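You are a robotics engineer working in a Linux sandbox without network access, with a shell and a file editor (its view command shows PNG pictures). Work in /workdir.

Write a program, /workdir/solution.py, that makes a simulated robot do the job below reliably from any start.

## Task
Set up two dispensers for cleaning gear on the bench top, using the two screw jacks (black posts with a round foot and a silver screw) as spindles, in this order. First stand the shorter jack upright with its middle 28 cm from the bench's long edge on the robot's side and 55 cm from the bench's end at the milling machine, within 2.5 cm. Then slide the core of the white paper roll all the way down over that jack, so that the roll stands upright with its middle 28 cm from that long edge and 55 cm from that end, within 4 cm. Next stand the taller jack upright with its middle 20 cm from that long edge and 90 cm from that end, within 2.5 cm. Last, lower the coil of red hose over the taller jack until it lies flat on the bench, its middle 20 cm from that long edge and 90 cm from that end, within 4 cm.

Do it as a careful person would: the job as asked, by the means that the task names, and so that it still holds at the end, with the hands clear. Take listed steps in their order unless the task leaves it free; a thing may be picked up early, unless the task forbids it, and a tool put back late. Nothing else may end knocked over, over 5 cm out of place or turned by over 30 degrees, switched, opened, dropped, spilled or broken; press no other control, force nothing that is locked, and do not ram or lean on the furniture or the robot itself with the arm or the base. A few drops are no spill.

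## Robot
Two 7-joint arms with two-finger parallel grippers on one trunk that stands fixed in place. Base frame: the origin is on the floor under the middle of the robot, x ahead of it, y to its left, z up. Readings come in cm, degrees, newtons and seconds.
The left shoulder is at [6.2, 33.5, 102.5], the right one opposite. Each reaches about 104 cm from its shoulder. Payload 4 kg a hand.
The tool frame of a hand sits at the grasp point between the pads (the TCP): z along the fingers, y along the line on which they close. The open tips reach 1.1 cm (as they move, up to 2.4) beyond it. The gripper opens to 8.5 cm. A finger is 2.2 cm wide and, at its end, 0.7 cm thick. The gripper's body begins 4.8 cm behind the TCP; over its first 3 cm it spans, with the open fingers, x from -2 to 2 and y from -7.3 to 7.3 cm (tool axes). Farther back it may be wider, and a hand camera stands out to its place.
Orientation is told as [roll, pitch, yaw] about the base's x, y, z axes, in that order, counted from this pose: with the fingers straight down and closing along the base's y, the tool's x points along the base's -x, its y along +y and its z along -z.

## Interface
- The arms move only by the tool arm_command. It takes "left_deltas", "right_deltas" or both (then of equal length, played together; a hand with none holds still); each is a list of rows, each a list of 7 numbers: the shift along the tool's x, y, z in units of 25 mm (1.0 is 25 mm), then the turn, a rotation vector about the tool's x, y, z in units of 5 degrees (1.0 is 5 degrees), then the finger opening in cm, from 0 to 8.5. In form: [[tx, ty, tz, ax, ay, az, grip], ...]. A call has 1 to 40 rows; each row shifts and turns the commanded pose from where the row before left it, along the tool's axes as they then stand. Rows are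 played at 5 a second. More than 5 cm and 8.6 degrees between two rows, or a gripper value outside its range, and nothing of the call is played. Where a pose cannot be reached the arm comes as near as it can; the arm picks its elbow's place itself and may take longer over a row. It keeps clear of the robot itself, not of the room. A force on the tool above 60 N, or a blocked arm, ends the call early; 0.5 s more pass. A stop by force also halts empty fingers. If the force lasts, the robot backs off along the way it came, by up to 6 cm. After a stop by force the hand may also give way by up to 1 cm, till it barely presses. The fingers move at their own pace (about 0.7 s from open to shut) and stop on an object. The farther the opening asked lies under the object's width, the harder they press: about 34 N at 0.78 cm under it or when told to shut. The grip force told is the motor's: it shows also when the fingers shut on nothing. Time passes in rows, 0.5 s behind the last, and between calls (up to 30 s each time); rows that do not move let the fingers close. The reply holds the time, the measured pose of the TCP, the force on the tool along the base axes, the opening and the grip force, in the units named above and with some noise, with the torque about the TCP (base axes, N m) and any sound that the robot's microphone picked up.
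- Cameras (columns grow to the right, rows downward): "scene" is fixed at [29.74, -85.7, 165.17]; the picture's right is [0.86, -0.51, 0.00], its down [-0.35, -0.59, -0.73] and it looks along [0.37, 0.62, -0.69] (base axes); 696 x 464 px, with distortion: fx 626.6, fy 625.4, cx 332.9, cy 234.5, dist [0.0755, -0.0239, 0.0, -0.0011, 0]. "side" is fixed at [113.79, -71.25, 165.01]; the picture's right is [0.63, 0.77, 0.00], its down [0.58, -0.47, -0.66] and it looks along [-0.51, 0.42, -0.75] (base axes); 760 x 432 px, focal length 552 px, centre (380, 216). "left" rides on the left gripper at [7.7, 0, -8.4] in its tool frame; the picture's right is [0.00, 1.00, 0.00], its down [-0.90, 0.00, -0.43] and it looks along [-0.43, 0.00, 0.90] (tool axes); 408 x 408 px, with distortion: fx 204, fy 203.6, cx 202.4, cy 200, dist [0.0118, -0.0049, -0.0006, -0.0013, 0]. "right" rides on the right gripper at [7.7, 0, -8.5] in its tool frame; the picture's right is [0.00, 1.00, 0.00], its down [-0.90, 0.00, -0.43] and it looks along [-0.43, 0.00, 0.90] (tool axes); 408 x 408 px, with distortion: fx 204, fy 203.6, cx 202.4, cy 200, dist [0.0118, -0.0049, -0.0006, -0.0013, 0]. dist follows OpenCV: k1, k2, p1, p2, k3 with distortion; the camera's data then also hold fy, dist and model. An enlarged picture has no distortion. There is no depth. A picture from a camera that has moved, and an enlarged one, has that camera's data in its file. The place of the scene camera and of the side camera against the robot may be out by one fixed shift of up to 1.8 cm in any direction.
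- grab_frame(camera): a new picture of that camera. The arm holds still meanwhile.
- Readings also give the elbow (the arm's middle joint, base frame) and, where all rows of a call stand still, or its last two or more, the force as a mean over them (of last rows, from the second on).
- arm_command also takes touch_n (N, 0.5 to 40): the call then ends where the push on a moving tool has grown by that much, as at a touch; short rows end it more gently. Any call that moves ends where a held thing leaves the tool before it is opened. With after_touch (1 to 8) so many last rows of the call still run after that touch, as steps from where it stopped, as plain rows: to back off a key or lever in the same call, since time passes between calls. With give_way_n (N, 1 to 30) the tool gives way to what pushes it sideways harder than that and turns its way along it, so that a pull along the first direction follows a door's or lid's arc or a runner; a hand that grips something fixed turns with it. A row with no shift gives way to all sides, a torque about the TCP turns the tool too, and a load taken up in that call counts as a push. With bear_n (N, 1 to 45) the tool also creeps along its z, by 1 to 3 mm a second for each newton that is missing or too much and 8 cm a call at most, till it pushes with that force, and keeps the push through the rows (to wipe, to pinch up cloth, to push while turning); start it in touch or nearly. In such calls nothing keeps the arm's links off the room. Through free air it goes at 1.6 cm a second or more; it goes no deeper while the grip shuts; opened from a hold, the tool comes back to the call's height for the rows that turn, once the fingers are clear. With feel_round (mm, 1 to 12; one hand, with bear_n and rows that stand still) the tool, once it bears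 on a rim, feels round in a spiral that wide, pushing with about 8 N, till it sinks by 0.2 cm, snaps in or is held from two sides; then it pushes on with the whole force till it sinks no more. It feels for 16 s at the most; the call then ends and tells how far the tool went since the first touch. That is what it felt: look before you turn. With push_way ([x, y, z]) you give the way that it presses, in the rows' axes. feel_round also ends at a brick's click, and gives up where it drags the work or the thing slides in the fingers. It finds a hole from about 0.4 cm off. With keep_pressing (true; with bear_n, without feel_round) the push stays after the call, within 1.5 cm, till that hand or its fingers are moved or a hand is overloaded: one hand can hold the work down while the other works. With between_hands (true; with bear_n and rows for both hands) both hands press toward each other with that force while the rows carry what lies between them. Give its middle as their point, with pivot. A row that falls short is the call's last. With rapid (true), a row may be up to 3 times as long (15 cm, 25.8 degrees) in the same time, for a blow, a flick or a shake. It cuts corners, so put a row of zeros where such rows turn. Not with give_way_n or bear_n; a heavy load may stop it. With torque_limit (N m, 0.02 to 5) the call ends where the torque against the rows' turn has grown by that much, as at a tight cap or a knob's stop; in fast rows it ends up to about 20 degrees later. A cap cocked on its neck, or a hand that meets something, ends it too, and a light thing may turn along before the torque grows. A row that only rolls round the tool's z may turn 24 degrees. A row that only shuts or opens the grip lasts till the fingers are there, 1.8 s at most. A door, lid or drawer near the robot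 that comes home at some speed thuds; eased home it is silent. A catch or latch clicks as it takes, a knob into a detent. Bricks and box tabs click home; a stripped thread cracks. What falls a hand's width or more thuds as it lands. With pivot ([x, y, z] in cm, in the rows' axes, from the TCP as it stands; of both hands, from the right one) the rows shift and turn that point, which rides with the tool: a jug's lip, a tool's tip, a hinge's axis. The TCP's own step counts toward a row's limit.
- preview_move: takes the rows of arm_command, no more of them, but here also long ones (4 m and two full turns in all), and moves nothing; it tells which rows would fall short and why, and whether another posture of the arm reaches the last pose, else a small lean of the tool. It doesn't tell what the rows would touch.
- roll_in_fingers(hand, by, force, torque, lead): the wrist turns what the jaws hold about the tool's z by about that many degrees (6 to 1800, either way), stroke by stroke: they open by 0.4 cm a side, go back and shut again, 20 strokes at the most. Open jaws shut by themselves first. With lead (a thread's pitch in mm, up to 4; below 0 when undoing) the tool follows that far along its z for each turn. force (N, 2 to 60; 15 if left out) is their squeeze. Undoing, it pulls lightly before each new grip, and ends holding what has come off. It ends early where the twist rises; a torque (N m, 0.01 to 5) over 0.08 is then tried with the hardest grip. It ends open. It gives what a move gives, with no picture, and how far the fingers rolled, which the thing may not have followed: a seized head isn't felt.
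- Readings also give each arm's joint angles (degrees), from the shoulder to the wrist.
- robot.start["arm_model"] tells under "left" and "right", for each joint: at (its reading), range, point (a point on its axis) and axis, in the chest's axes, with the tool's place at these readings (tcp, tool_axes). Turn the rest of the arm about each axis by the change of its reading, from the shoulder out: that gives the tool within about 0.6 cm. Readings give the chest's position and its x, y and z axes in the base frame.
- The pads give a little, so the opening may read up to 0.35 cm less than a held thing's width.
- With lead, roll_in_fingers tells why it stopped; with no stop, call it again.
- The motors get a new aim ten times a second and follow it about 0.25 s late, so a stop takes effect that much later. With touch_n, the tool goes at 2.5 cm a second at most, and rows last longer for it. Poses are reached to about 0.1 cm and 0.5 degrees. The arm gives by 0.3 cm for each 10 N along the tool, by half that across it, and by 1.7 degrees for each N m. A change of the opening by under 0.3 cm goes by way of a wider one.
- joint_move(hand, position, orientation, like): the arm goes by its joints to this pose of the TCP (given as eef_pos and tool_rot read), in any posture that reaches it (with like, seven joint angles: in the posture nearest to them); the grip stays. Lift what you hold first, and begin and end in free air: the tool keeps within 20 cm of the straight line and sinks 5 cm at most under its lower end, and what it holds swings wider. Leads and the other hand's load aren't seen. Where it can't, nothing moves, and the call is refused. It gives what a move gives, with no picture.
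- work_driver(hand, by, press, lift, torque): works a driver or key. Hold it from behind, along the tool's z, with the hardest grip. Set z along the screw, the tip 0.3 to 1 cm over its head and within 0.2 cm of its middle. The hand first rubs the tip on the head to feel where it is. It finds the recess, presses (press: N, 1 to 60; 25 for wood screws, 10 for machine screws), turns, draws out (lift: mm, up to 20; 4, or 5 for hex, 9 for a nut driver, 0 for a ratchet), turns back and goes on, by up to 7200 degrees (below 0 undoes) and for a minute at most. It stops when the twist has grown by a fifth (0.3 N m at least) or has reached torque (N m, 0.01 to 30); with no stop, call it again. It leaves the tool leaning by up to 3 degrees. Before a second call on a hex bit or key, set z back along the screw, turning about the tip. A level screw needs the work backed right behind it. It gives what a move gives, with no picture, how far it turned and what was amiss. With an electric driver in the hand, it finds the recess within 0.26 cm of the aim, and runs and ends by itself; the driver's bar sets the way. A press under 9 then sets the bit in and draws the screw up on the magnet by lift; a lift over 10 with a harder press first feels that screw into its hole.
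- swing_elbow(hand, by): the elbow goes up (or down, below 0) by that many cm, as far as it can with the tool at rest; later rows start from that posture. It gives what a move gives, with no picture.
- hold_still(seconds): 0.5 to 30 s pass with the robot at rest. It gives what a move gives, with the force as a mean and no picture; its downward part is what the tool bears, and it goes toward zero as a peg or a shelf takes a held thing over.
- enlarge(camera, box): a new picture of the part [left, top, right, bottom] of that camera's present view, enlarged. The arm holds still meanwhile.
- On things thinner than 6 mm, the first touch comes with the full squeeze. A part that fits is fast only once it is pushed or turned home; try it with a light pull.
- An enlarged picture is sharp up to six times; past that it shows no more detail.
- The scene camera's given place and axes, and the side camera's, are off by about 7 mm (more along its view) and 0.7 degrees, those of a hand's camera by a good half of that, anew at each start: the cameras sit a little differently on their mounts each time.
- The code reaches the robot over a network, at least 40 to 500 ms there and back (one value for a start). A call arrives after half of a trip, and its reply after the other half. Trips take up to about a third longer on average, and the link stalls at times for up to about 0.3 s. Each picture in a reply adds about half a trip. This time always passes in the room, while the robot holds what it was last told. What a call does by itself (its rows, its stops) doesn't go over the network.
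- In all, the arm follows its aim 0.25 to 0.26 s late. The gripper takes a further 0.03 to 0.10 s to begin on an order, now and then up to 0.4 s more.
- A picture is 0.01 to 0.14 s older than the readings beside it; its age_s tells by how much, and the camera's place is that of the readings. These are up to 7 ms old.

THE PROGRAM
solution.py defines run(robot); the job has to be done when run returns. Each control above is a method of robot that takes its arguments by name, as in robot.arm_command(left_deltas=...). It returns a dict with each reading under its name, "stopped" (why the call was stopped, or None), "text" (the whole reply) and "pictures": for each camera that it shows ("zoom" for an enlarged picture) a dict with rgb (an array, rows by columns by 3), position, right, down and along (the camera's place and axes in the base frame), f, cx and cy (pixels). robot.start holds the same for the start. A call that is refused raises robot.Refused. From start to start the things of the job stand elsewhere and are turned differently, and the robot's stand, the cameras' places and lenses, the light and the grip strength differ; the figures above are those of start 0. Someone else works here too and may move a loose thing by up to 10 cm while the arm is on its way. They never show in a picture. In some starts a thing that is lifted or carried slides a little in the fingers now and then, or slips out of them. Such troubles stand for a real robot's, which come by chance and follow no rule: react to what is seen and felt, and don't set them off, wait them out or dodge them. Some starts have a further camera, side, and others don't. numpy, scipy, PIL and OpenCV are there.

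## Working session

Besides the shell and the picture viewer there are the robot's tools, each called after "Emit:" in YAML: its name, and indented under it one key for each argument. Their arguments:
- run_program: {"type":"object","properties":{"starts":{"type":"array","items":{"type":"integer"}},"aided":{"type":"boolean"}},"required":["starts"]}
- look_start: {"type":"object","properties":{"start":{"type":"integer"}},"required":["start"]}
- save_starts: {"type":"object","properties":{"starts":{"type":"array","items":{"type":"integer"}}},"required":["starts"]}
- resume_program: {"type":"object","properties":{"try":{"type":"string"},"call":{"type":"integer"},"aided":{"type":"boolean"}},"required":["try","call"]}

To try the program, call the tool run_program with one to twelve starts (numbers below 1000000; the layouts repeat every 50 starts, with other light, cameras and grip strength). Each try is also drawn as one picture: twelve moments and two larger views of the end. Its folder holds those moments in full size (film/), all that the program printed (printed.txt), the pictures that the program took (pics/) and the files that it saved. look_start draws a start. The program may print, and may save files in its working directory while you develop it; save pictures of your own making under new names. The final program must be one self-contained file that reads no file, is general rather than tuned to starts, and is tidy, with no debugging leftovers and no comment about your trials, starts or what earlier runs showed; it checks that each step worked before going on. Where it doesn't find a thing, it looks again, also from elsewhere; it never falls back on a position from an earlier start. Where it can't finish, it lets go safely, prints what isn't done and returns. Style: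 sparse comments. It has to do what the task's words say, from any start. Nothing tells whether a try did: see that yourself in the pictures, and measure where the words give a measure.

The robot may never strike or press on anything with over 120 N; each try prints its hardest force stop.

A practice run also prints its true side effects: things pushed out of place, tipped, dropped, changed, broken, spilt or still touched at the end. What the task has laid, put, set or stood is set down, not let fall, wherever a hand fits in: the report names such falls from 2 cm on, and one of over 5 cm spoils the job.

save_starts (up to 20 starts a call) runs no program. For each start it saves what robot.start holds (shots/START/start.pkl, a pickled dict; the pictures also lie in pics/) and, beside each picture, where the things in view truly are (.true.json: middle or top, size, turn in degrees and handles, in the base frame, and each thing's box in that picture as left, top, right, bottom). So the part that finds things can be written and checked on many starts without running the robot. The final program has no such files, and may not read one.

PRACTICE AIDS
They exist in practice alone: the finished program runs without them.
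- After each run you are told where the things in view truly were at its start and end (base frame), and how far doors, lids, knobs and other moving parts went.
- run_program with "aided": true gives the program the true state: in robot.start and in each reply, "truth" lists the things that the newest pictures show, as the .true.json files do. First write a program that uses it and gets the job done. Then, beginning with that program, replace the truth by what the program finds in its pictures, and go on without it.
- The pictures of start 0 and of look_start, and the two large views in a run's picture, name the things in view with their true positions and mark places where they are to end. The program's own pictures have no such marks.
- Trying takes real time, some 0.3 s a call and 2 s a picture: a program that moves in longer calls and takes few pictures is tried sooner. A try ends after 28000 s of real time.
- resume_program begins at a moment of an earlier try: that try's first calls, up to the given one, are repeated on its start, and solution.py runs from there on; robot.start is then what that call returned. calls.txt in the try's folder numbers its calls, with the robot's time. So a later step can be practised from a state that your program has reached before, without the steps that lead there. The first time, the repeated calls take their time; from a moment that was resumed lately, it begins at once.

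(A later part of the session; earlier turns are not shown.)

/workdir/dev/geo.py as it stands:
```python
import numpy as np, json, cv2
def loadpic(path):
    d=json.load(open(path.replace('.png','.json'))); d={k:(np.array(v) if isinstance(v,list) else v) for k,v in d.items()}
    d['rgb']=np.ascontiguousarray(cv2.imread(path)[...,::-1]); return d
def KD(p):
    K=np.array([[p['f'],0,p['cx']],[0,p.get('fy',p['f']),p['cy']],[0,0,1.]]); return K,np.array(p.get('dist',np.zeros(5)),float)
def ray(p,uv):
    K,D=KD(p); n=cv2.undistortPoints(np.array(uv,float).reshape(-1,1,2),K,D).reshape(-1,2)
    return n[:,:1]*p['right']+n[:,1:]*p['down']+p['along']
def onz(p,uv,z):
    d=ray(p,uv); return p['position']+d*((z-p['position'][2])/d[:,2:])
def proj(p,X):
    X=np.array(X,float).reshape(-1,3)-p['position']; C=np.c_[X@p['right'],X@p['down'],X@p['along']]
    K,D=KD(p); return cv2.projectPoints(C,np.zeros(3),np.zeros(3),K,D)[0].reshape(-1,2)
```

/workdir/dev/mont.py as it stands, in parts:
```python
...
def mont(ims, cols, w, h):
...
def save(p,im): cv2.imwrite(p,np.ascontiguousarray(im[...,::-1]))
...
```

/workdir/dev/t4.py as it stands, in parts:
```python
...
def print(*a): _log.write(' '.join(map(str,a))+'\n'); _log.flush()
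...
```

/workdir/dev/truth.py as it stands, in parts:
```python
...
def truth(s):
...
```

View /workdir/dev/m.png

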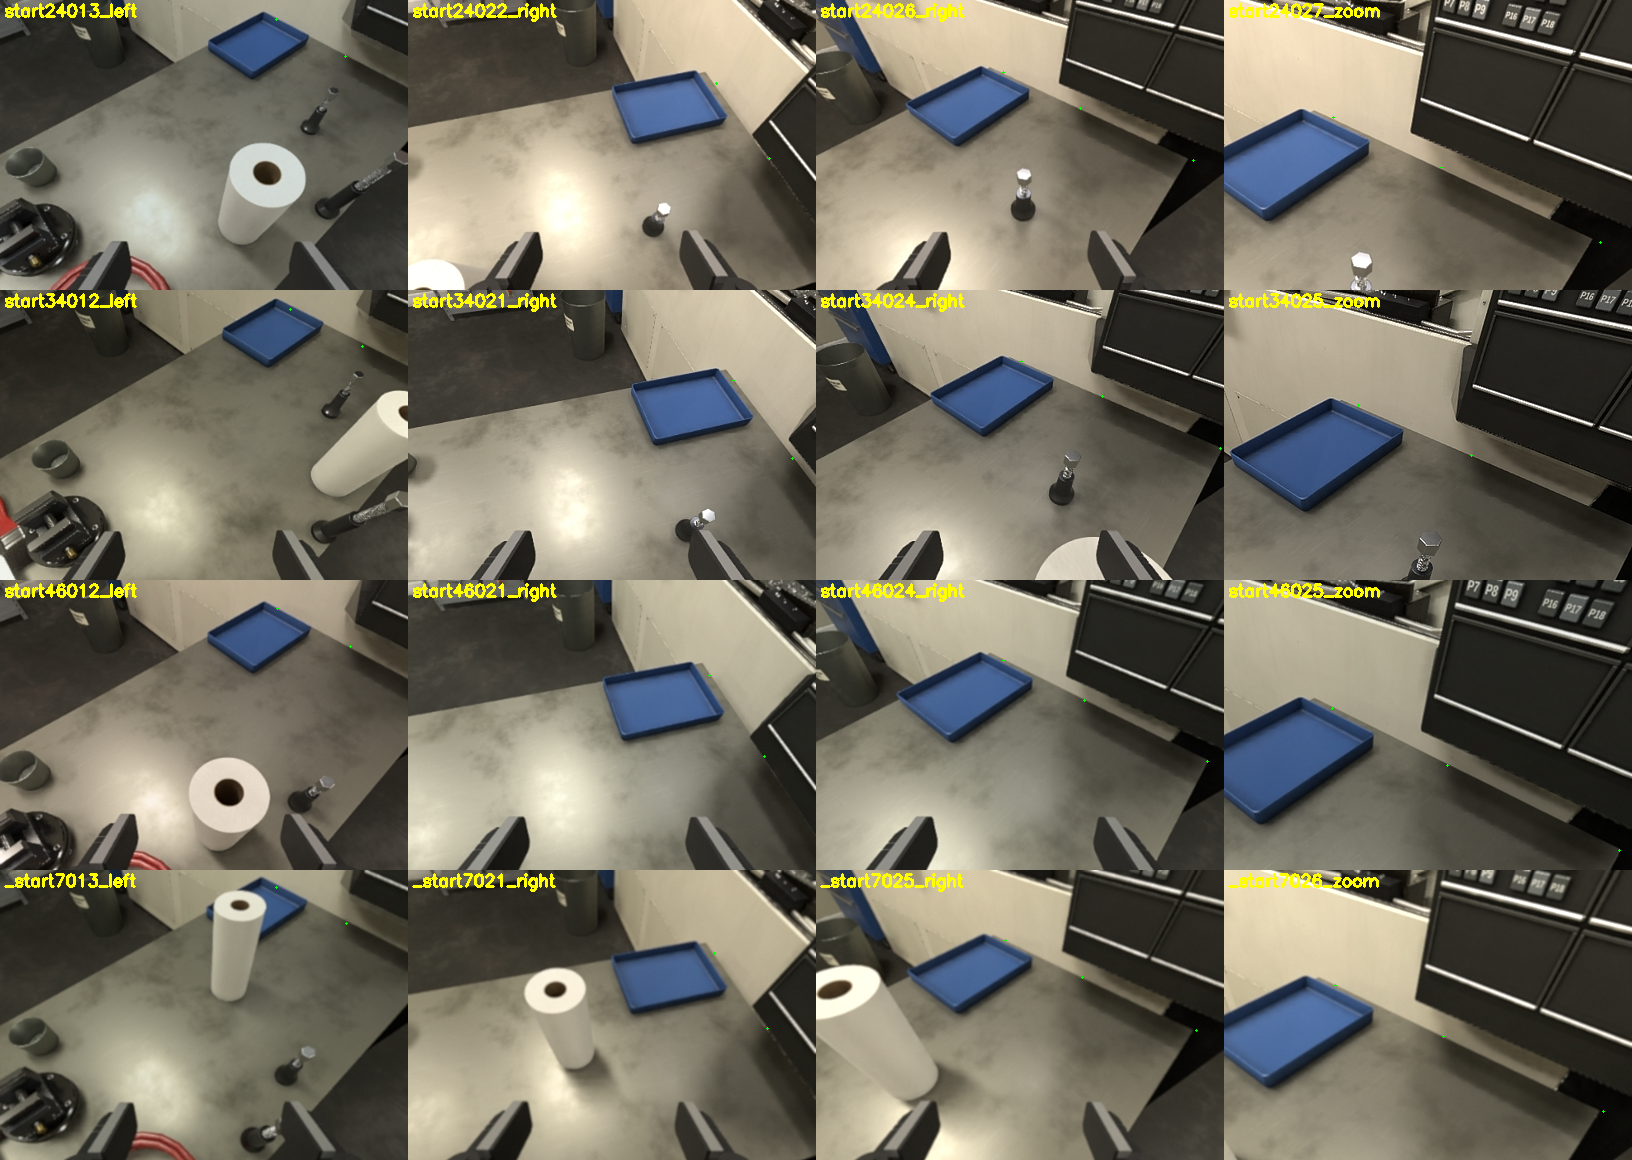

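```bash
mkdir -p /workdir/src; cd /workdir; cat > src/a_vision.py <<'E'
"""Sets up two dispensers: a paper roll on the short screw jack, a hose coil on the tall one.

Lengths are in cm and angles in degrees, in the base frame, unless named otherwise.
"""
import copy

import cv2
import numpy as np
from scipy import ndimage
from scipy.spatial.transform import Rotation

BENCH_Z = 72.0
UP = np.array([0.0, 0.0, 1.0])


def unit(v):
    v = np.asarray(v, float)
    return v / np.maximum(np.linalg.norm(v, axis=-1, keepdims=True), 1e-9)


def turn(rotvec):
    return Rotation.from_rotvec(rotvec, degrees=True).as_matrix()


def heading(azimuth):
    return turn(azimuth * UP)[:, 0]


def azimuth_of(v):
    return float(np.degrees(np.arctan2(v[1], v[0])))


def flat_distance(a, b):
    return float(np.linalg.norm(np.asarray(a)[:2] - np.asarray(b)[:2]))


# ---------------------------------------------------------------- shapes

# How the colour changes across an outline, going outward.
BRIGHTER = np.full(3, 1 / 3)
DARKER = -BRIGHTER
LESS_RED = np.array([-1.0, 0.5, 0.5])
ANY_CHANGE = np.zeros(3)


class Lathe:
    """A solid of revolution about its z axis.

    skin: (height, radius) corners of the part whose outline is looked for.
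    rings: (bottom, top, inner radius, outer radius) pieces that fill the whole solid.
    """

    def __init__(self, skin, rings, tint, spacing, bore=None):
        self.skin = np.array(skin, float)
        self.rings = np.array(rings, float)
        self.tint, self.spacing, self.bore = tint, spacing, bore
        self.height = self.rings[:, 1].max()
        self.radius = self.rings[:, 3].max()

    def gap(self, points):
        r = np.hypot(points[..., 0], points[..., 1])[..., None]
        h = points[..., 2:]
        bottom, top, inner, outer = self.rings.T
        dr = np.maximum(r - outer, np.where(inner > 0, inner - r, -np.inf))
        dh = np.maximum(bottom - h, h - top)
        outside = np.hypot(np.maximum(dr, 0), np.maximum(dh, 0))
        return (outside + np.minimum(np.maximum(dr, dh), 0)).min(-1)

    def outline(self, eye):
        """Rows of point, tangent, outward direction and tint of the outline seen from eye."""
        far, bearing = np.hypot(eye[0], eye[1]), np.arctan2(eye[1], eye[0])
        steps = np.diff(self.skin, axis=0)
        normals = unit(np.c_[-steps[:, 1], steps[:, 0]])
        rows = []

        def add(h, r, phi, normal, slope, tint):
            h, r, phi = np.broadcast_arrays(h, r, phi + bearing)
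            out = np.c_[np.cos(phi), np.sin(phi), 0 * phi]
            along = np.cross(UP, out) if slope is None else slope[0] * UP + slope[1] * out
            rows.append(np.c_[out * r[:, None] + np.outer(h, UP), along,
                              normal[0] * UP + normal[1] * out, np.tile(tint, (len(h), 1))])

        def circle(r, spacing):
            return np.linspace(0, 2 * np.pi, int(2 * np.pi * r / spacing), endpoint=False)

        for i, ((h, r), step, normal) in enumerate(zip(self.skin, steps, normals)):
            if abs(normal[1]) > 0.05:
                cos = (r - normal[0] / normal[1] * (eye[2] - h)) / max(far, 1e-6)
                count = max(1, int(np.hypot(*step) / self.spacing))
                share = (np.arange(count) + 0.5) / count
                for side in (-1, 1) if abs(cos) < 0.98 else ():
                    add(h + share * step[0], r + share * step[1], side * np.arccos(cos),
                        normal, unit(step), self.tint)
            before = normals[i - 1]
            if i and before[0] * normal[1] - before[1] * normal[0] < 0:
                phi = circle(r, self.spacing)
                facing = [n[1] * (far * np.cos(phi) - r) + n[0] * (eye[2] - h) for n in (before, normal)]
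                add(h, r, phi[facing[0] * facing[1] < 0], unit(before + normal), None, self.tint)
        for h, side in ((0, -1), (self.height, 1)) if self.bore else ():
            if side * (eye[2] - h) > 0.2 * far:
                add(h, self.bore, circle(self.bore, 0.4), (0, -1), None, DARKER)
        return np.vstack(rows).reshape(-1, 4, 3)


class BenchTop:
    """The bench's near corner at the mill: x runs along that end, y along the long edge."""

    @staticmethod
    def outline(eye):
        long_edge = [[(0, y, 0), (0, 1, 0), (-1, 0, 0), DARKER] for y in np.arange(20, 135, 2.0)]
        end = [[(x, 0, 0), (1, 0, 0), (0, -1, 0), BRIGHTER] for x in np.arange(10, 52, 1.0)]
        # From a steep view the mill's control panel hides the end.
        return np.array(long_edge * (eye[0] > 0).item() + end * (eye[2] < 0.85 * eye[1]).item(),
                        float).reshape(-1, 4, 3)


def jack_shape(post, height):
    skin = [(0, 0), (0, 2.8), (1.45, 2.8), (2.65, 1.7), (post, 1.5)]
    rings = [(0, 1.6, 0, 2.8), (1.6, 2.2, 0, 2.1), (0, post, 0, 1.55),
             (post, height, 0, 0.8), (height - 2, height, 0, 1.35)]
    return Lathe(skin, rings, BRIGHTER, 0.7)


SHAPES = {
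    "short jack": jack_shape(7.15, 13.0),
    "tall jack": jack_shape(12.1, 22.0),
    "roll": Lathe([(0, 0), (0, 5.6), (23, 5.6), (23, 0)], [(0, 23, 2.03, 5.6)], ANY_CHANGE, 1.0, bore=2.07),
    "hose": Lathe([(0, 11), (0, 12.1), (0.7, 12.6), (5.5, 12.6), (6.2, 12.1), (6.2, 10.1), (5.5, 9.6),
                   (0.7, 9.6), (0, 10.1), (0, 11)], [(0.3, 6.2, 9.7, 12.5)], LESS_RED, 1.5),
}

# Expected error of x, y, z, the turns about x, y, z and the squash; zero keeps one fixed.
STANDING = (3, 3, 0, 0, 0, 0, 0)
LYING = (3, 3, 0, 0, 0, 15, 0)
LOOSE = (2, 2, 2, 8, 8, 0, 0)
PINCHED = (1, 1, 1, 4, 4, 0, 0.1)
MOUNT_ERROR = np.array([0.4, 0.4, 0.4, 0.4, 0.4, 0.4])


class Thing:
    """A shape with the middle of its foot at pos, its axes being the columns of rot."""

    def __init__(self, shape, pos, rot=None, freedom=STANDING):
        self.shape = shape
        self.pos = np.array(pos, float)
        self.rot = np.eye(3) if rot is None else rot
        self.freedom = np.array(freedom, float)
        self.pinch = None
        self.squash = 0.0

    @property
    def axis(self):
        return self.rot[:, 2]

    @property
    def top(self):
        return self.pos + self.shape.height * self.axis

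    @property
    def middle(self):
        return (self.pos + self.top) / 2

    @property
    def lean(self):
        return float(np.degrees(np.arccos(np.clip(self.axis[2], -1, 1))))

    def shifted(self, change):
        other = copy.copy(self)
        other.pos = self.pos + change[:3]
        other.rot = turn(change[3:6]) @ self.rot
        other.squash = self.squash + change[6]
        return other

    def appearance(self):
        """The map from shape to world as seen: a pinched roll looks flattened toward the pinch."""
        if self.pinch is None:
            return self.rot, self.pos
        point, way = self.pinch
        flatten = np.eye(3) - self.squash * np.outer(way, way)
        return flatten @ self.rot, point + flatten @ (self.pos - point)

    def gap(self, points):
        return self.shape.gap((points - self.pos) @ self.rot)

    def covers(self, points):
        matrix, origin = self.appearance()
        return self.shape.gap((points - origin) @ np.linalg.inv(matrix).T) < -0.1


# ---------------------------------------------------------------- pictures

class View:
    """A picture of a hand camera; mount is that camera's measured error, shared by its pictures."""

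    def __init__(self, picture, mount, opening):
        self.image = cv2.GaussianBlur(picture["rgb"].astype(np.float32), (0, 0), 0.6)
        u, _, vt = np.linalg.svd(np.array([picture[k] for k in ("right", "down", "along")], float).T)
        self.axes = u @ vt
        self.place = np.array(picture["position"], float)
        self.focal = np.array([picture["f"], picture.get("fy", picture["f"])], float)
        self.centre = np.array([picture["cx"], picture["cy"]]) - 0.5
        self.dist = picture.get("dist", np.zeros(5))
        self.mount, self.opening = mount, opening

    @property
    def eye(self):
        return self.place + self.axes @ self.mount[:3]

    def local(self, points, change=0.0):
        mount = self.mount + change
        return ((points - self.place) @ self.axes - mount[:3]) @ turn(mount[3:])

    def project(self, points, change=0.0):
        p = self.local(points, change)
        x, y = (np.clip(p[..., i] / np.maximum(p[..., 2], 1e-3), -1.5, 1.5) for i in (0, 1))
        k1, k2, p1, p2, k3 = self.dist
        r2 = x * x + y * y
        radial = 1 + r2 * (k1 + r2 * (k2 + r2 * k3))
        return np.stack([x * radial + 2 * p1 * x * y + p2 * (r2 + 2 * x * x),
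                         y * radial + 2 * p2 * x * y + p1 * (r2 + 2 * y * y)], -1) * self.focal + self.centre

    def shows(self, points):
        """Whether the points are in the picture and clear of the hand's own fingers."""
        p, px = self.local(points), self.project(points)
        x, y = (p[..., i] / np.maximum(p[..., 2], 1e-3) for i in (0, 1))
        between = np.abs(x) < (self.opening / 2 - 0.6) / 12.5
        free = (y < 0.08) | (between & (y < 0.6))
        inside = ((px > 3) & (px < np.array(self.image.shape[1::-1]) - 4)).all(-1)
        return (p[..., 2] > 3) & inside & free

    def colours(self, px):
        flat = px.reshape(-1, px.shape[-2], 2).astype(np.float32)
        out = cv2.remap(self.image, flat, None, cv2.INTER_LINEAR, borderMode=cv2.BORDER_REPLICATE)
        return out.reshape(px.shape[:-1] + (3,))


def contrast(inner, outer, tints):
    """The colour change of the expected kind, against the local brightness."""
    change = outer - inner
    signed = (change * tints).sum(-1)
    return np.where(tints.any(-1), signed, np.linalg.norm(change, axis=-1) / np.sqrt(3))


class Trace:
    """The part of a thing's outline that one view should show."""

    def __init__(self, thing, view, others=(), clip=True):
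        matrix, origin = thing.appearance()
        rows = thing.shape.outline(np.linalg.solve(matrix, view.eye - origin))
        points = rows[:, 0] @ matrix.T + origin
        keep = view.shows(points) if clip else np.ones(len(points), bool)
        sight = points[:, None] + unit(view.eye - points)[:, None] * np.geomspace(0.6, 45, 36)[:, None]
        for other in (thing, *others):
            if isinstance(other.shape, Lathe):
                keep &= ~other.covers(sight).any(1)
        rows, self.points = rows[keep], points[keep]
        self.local, self.tints, self.view = rows[:, 0], rows[:, 3], view
        self.px = view.project(self.points)
        along, out = (view.project(self.points + 0.01 * rows[:, i] @ matrix.T) - self.px for i in (1, 2))
        normals = unit(along[:, ::-1] * [1, -1])
        self.normals = normals * np.where((normals * out).sum(1) < 0, -1, 1)[:, None]
        self.scale = view.focal[0] / np.maximum(view.local(self.points)[:, 2], 3)

    def find_edges(self, reach):
        """Per point, the offset in pixels of the best edge within reach, and whether there is one."""
        width = np.maximum(reach * self.scale, 2.0)[:, None]
        half = int(min(width.max(), 60)) + 2
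        offsets = np.arange(-half, half + 1.0)
        line = self.px[:, None] + offsets[:, None] * self.normals[:, None]
        sideways = (self.normals[:, ::-1] * [1, -1])[:, None]
        colours = sum(self.view.colours(line + k * sideways) for k in (-1.2, 0, 1.2)) / 3
        strength = contrast(colours[:, :-2], colours[:, 2:], self.tints[:, None])
        before, here, after = strength[:, :-2], strength[:, 1:-1], strength[:, 2:]
        offsets = offsets[2:-2]
        peak = (here >= before) & (here > after) & (np.abs(offsets) <= width)
        best = np.argmax(peak * here * np.exp(-(offsets / width) ** 2), axis=1)
        pick = np.arange(len(best)), best
        bend = np.minimum(before[pick] - 2 * here[pick] + after[pick], -1e-6)
        found = peak[pick] & (here[pick] > 2.5 + 0.035 * colours[:, half].mean(-1))
        return offsets[best] + np.clip(0.5 * (before[pick] - after[pick]) / bend, -0.5, 0.5), found

    def misfit(self, thing, edges, change=0.0):
        matrix, origin = thing.appearance()
        px = self.view.project(self.local @ matrix.T + origin, change)
        return ((px - self.px) * self.normals).sum(1) - edges


def fit(things, views, others=(), reaches=(1.5, 1.0, 0.6, 0.35, 0.25), mounts=(), mount_error=MOUNT_ERROR):
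    """Moves the things, and the given camera mounts, until the outlines lie on the pictures' edges."""
    spread = np.concatenate([t.freedom for t in things] + [mount_error] * len(mounts))
    total = np.zeros(len(spread))
    for reach in reaches:
        groups = []
        for i, thing in enumerate(things):
            for view in views:
                trace = Trace(thing, view, [t for t in (*things, *others) if t is not thing])
                if len(trace.px) < 4:
                    continue
                edges, found = trace.find_edges(reach)
                jacobian = np.zeros((len(edges), len(spread)))
                for k in np.flatnonzero(thing.freedom):
                    jacobian[:, 7 * i + k] = trace.misfit(thing.shifted(1e-3 * np.eye(7)[k]), 0) / 1e-3
                for m, mount in enumerate(mounts):
                    for k in range(6) if mount is view.mount else ():
                        column = 7 * len(things) + 6 * m + k
                        jacobian[:, column] = trace.misfit(thing, 0, 1e-3 * np.eye(6)[k]) / 1e-3
                rough = 0.4 * trace.scale if thing.shape is SHAPES["hose"] else 0.03 * trace.scale
                noise = np.hypot(0.6, rough)
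                limit = np.maximum(0.3 * reach * trace.scale, noise)
                groups.append(np.c_[jacobian * spread, edges, noise, limit][found])
        if not groups:
            return
        rows = np.vstack(groups)
        jacobian, (edges, noise, limit) = rows[:, :-3], rows[:, -3:].T
        step = np.zeros(len(spread))
        for softness in (4, 2, 1, 1, 1, 1):
            weight = 1 / (1 + ((jacobian @ step - edges) / (softness * limit)) ** 2) ** 2 / noise ** 2
            normal = jacobian.T @ (jacobian * weight[:, None]) + np.eye(len(spread))
            step = np.linalg.solve(normal, jacobian.T @ (weight * edges) - total)
        total += step
        step *= spread
        for i, thing in enumerate(things):
            vars(thing).update(vars(thing.shifted(step[7 * i:7 * i + 7])))
        for mount, change in zip(mounts, step[7 * len(things):].reshape(-1, 6)):
            mount += change


def support(thing, views, others=()):
    """The share of the thing's outline that the pictures bear out."""
    hits, count = 0, 12
    slack = 0.6 if thing.shape is SHAPES["hose"] else 0.15
    for view in views:
        trace = Trace(thing, view, others)
        if len(trace.px):
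            edges, found = trace.find_edges(2.5 * slack)
            hits += np.sum(found & (np.abs(edges) < np.maximum(slack * trace.scale, 1.0)))
            count += len(edges)
    return hits / count


def likeness(thing, views, shifts, band, others=()):
    """Per view, the summed outline contrast and the count of points seen, for the thing at each shift."""
    sums = np.zeros((2, len(views), len(shifts)))
    for i, view in enumerate(views):
        trace = Trace(thing, view, others, clip=False)
        points = trace.points + shifts[:, None]
        seen = view.shows(points)
        if not seen.any():
            continue
        px = view.project(points)
        across = trace.normals * np.maximum(band * trace.scale, 1.5)[:, None]
        inner, outer = view.colours(px - across), view.colours(px + across)
        level = 0.2 * (inner + outer).mean(-1) + 8
        score = np.tanh(contrast(inner, outer, trace.tints) / level)
        if not trace.tints.any(-1).all():
            # Paper is bright and even, whatever lies behind it.
            bright = inner.mean(-1) / np.percentile(view.image[::4, ::4].mean(-1), 70)
            score = np.where(trace.tints.any(-1), 2 * score, score * np.clip(3 * bright - 1.8, -1, 1))
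        sums[:, i] = (score * seen).sum(1), seen.sum(1)
    return sums


def candidates(model, views, low, high, others=(), step=0.7, count=4):
    """The likeliest places, between the corners low and high, for a thing posed like model."""
    size = int(round(10 / step))
    cell = np.stack(np.meshgrid(*[(np.arange(size) - (size - 1) / 2) * step] * 2, [0], indexing="ij"), -1)
    xs, ys = (np.arange(low[i], high[i], size * step) + size * step / 2 for i in (0, 1))
    maps = np.zeros((2, len(views), len(xs) * size, len(ys) * size))
    for i, x in enumerate(xs):
        for j, y in enumerate(ys):
            thing = model.shifted(np.r_[[x, y] - model.middle[:2], np.zeros(5)])
            maps[:, :, i * size:(i + 1) * size, j * size:(j + 1) * size] = likeness(
                thing, views, cell.reshape(-1, 3), max(0.6, 0.7 * step)).reshape(2, -1, size, size)
    score = sum(ndimage.maximum_filter(m, 3) + m for m in maps[0]) / 2 / (maps[1].sum(0) + 25)
    found = []
    for i, j in sorted(np.argwhere(score == ndimage.maximum_filter(score, 7)), key=lambda ij: -score[tuple(ij)]):
        place = np.array(low[:2]) + (np.array([i, j]) + 0.5) * step
        thing = model.shifted(np.r_[place - model.middle[:2], np.zeros(5)])
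        if all(flat_distance(thing.middle, other.middle) > 4 or other.shape.rings[0, 2] > 0 or
               thing.shape.rings[0, 2] > 0 for other in others):
            found.append((score[i, j], thing))
        if len(found) == count:
            break
    return found


def find_bench(views):
    """The bench's corner: first the long edge, then the nearest line that passes for its end."""
    bench = Thing(BenchTop, (52, -80, BENCH_Z), freedom=(3, 3, 0, 0, 0, 3, 0))

    def profile(shifts, which):
        total, count = np.zeros(len(shifts)), 20.0
        for view in views:
            trace = Trace(bench, view, clip=False)
            mine = trace.local[:, which] == 0
            if mine.any():
                points = trace.points[mine] + shifts[:, None]
                px, across, seen = view.project(points), 2.0 * trace.normals[mine], view.shows(points)
                inner, outer = view.colours(px - across), view.colours(px + across)
                score = np.tanh(contrast(inner, outer, trace.tints[mine]) / (0.1 * (inner + outer).mean(-1) + 5))
                total += ndimage.maximum_filter((score * seen).sum(1), 5) + (score * seen).sum(1)
                count = count + 2 * seen.sum(1)
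        return total / count

    offsets = np.arange(-20, 20, 0.25)
    bench.pos[0] += offsets[np.argmax(profile(np.outer(offsets, [1, 0, 0]), 0))]
    score = profile(np.outer(offsets, [0, 1, 0]), 1)
    peaks = (score == ndimage.maximum_filter(score, 15)) & (score >= 0.8 * score.max())
    if score.max() < 0.2:
        return None
    bench.pos[1] += offsets[peaks].max()
    return bench
E
cat > dev/offl.py <<'E'
import sys,glob,time; sys.path.insert(0,'/workdir/dev')
exec(open('/workdir/src/a_vision.py').read())
from geo import loadpic; from truth import truth; from mont import mont, save
np.set_printoptions(precision=2,suppress=True,linewidth=200)
def draw(view,things,k=2):
    im=cv2.resize(view.image.clip(0,255).astype('uint8'),None,fx=k,fy=k,interpolation=cv2.INTER_CUBIC)
    for t in things:
        tr=Trace(t,view,[o for o in things if o is not t])
        if not len(tr.px): continue
        e,f=tr.find_edges(0.4)
        for p,ee,ff,s in zip(tr.px,e,f,tr.scale):
            ok=ff and abs(ee)<max(1,0.15*s)
            cv2.circle(im,tuple(int(round(x)) for x in (p+.5)*k-.5),1,(0,255,0) if ok else (255,0,255),-1)
    return im
def survey(views,mounts,T,verbose=False):
    bench=find_bench(views); b0=bench.pos[:2]-T['bench']
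    lo=bench.pos[:2]+[0,15]; hi=bench.pos[:2]+[65,135]
    things={}; info=''
    for n in ['hose','roll','tall jack','short jack']:
        c=candidates(Thing(SHAPES[n],(0,0,72)),views,lo,hi,list(things.values()),step=1.0 if n=='hose' else .7)
        things[n]=c[0][1]; info+=f" {n[:4]} {c[0][0]:.2f}/{c[1][0]:.2f}"
    fit([bench,*things.values()],views,mounts=list(mounts.values()),reaches=(2,1.5,1,.6,.4,.25,.25))
    return bench,things,info,b0
if __name__=='__main__':
  for r in sorted(glob.glob('/workdir/runs/'+sys.argv[1]+'*')):
    s=int(r.split('start')[1]); T=truth(s); t0=time.time()
    mounts={h:np.zeros(6) for h in('left','right')}
    views=[View(loadpic(f),mounts[f.split('_')[-1][:-4]],8.5) for f in sorted(glob.glob(r+'/pics/*.png')) if '/000' not in f and 'zoom' not in f]
    bench,things,info,b0=survey(views,mounts,T)
    print(s,f'{time.time()-t0:.1f}s',info,'b0',b0,'bench',bench.pos[:2]-T['bench'],f'{azimuth_of(bench.rot[:,0]):.2f}')
    print('   ',' '.join(f"{n[:4]} {t.pos[:2]-T[n.split()[0]]} {support(t,views,[o for o in things.values() if o is not t]):.2f}" for n,t in things.items()),mounts['left'],mounts['right'])
    if len(sys.argv)>2 and s==int(sys.argv[2]): save('/workdir/dev/m.png',mont([(i,draw(v,[bench,*things.values()])[:560]) for i,v in enumerate(views)],2,816,560))
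E
python3 dev/offl.py 010 46
```

```text
24 25.4s  hose 0.45/0.13 roll 0.89/0.41 tall 0.56/0.45 shor 0.50/0.48 b0 [0.5  0.05] bench [0.76 0.06] 0.01
    hose [ 0.08 -0.36] 0.59 roll [ 0.33 -0.04] 0.92 tall [ 19.44 -19.74] 0.61 shor [-18.99  19.23] 0.68 [-0.78 -0.16  0.68  0.26 -0.18 -0.09] [ 0.22 -0.01 -0.69 -0.09  0.04  0.45]
34 21.4s  hose 0.46/0.10 roll 0.95/0.34 tall 0.54/0.49 shor 0.48/0.42 b0 [ 0.   -0.45] bench [0.68 0.27] 0.15
    hose [0.53 0.05] 0.59 roll [-0.02 -0.13] 0.95 tall [ 20.42 -34.3 ] 0.63 shor [-20.42  34.14] 0.64 [ 0.07 -0.23  0.06 -0.46 -0.14  0.2 ] [-0.01  0.03  0.87  0.49 -0.29  0.08]
46 20.8s  hose 0.29/0.12 roll 0.80/0.40 tall 0.53/0.46 shor 0.59/0.44 b0 [0.  0.3] bench [0.28 0.45] -0.17
    hose [-0.02 -0.27] 0.57 roll [0.09 0.16] 0.88 tall [-0.03  0.23] 0.72 shor [-0.07  0.05] 0.68 [-0.72 -0.06 -0.52 -0.01 -0.03 -0.08] [ 0.31 -0.06  0.89 -0.17 -0.14 -0.01]
7 22.5s  hose 0.47/0.10 roll 0.92/0.38 tall 0.64/0.55 shor 0.65/0.47 b0 [ 0.5  -0.45] bench [0.46 0.27] -0.03
    hose [-0.16 -0.16] 0.65 roll [0.24 0.04] 0.87 tall [-0.07  0.12] 0.75 shor [0.01 0.18] 0.73 [-0.5   0.31 -0.19 -0.19 -0.14  0.35] [ 0.31  0.2  -0.14  0.05 -0.03 -0.25]
```

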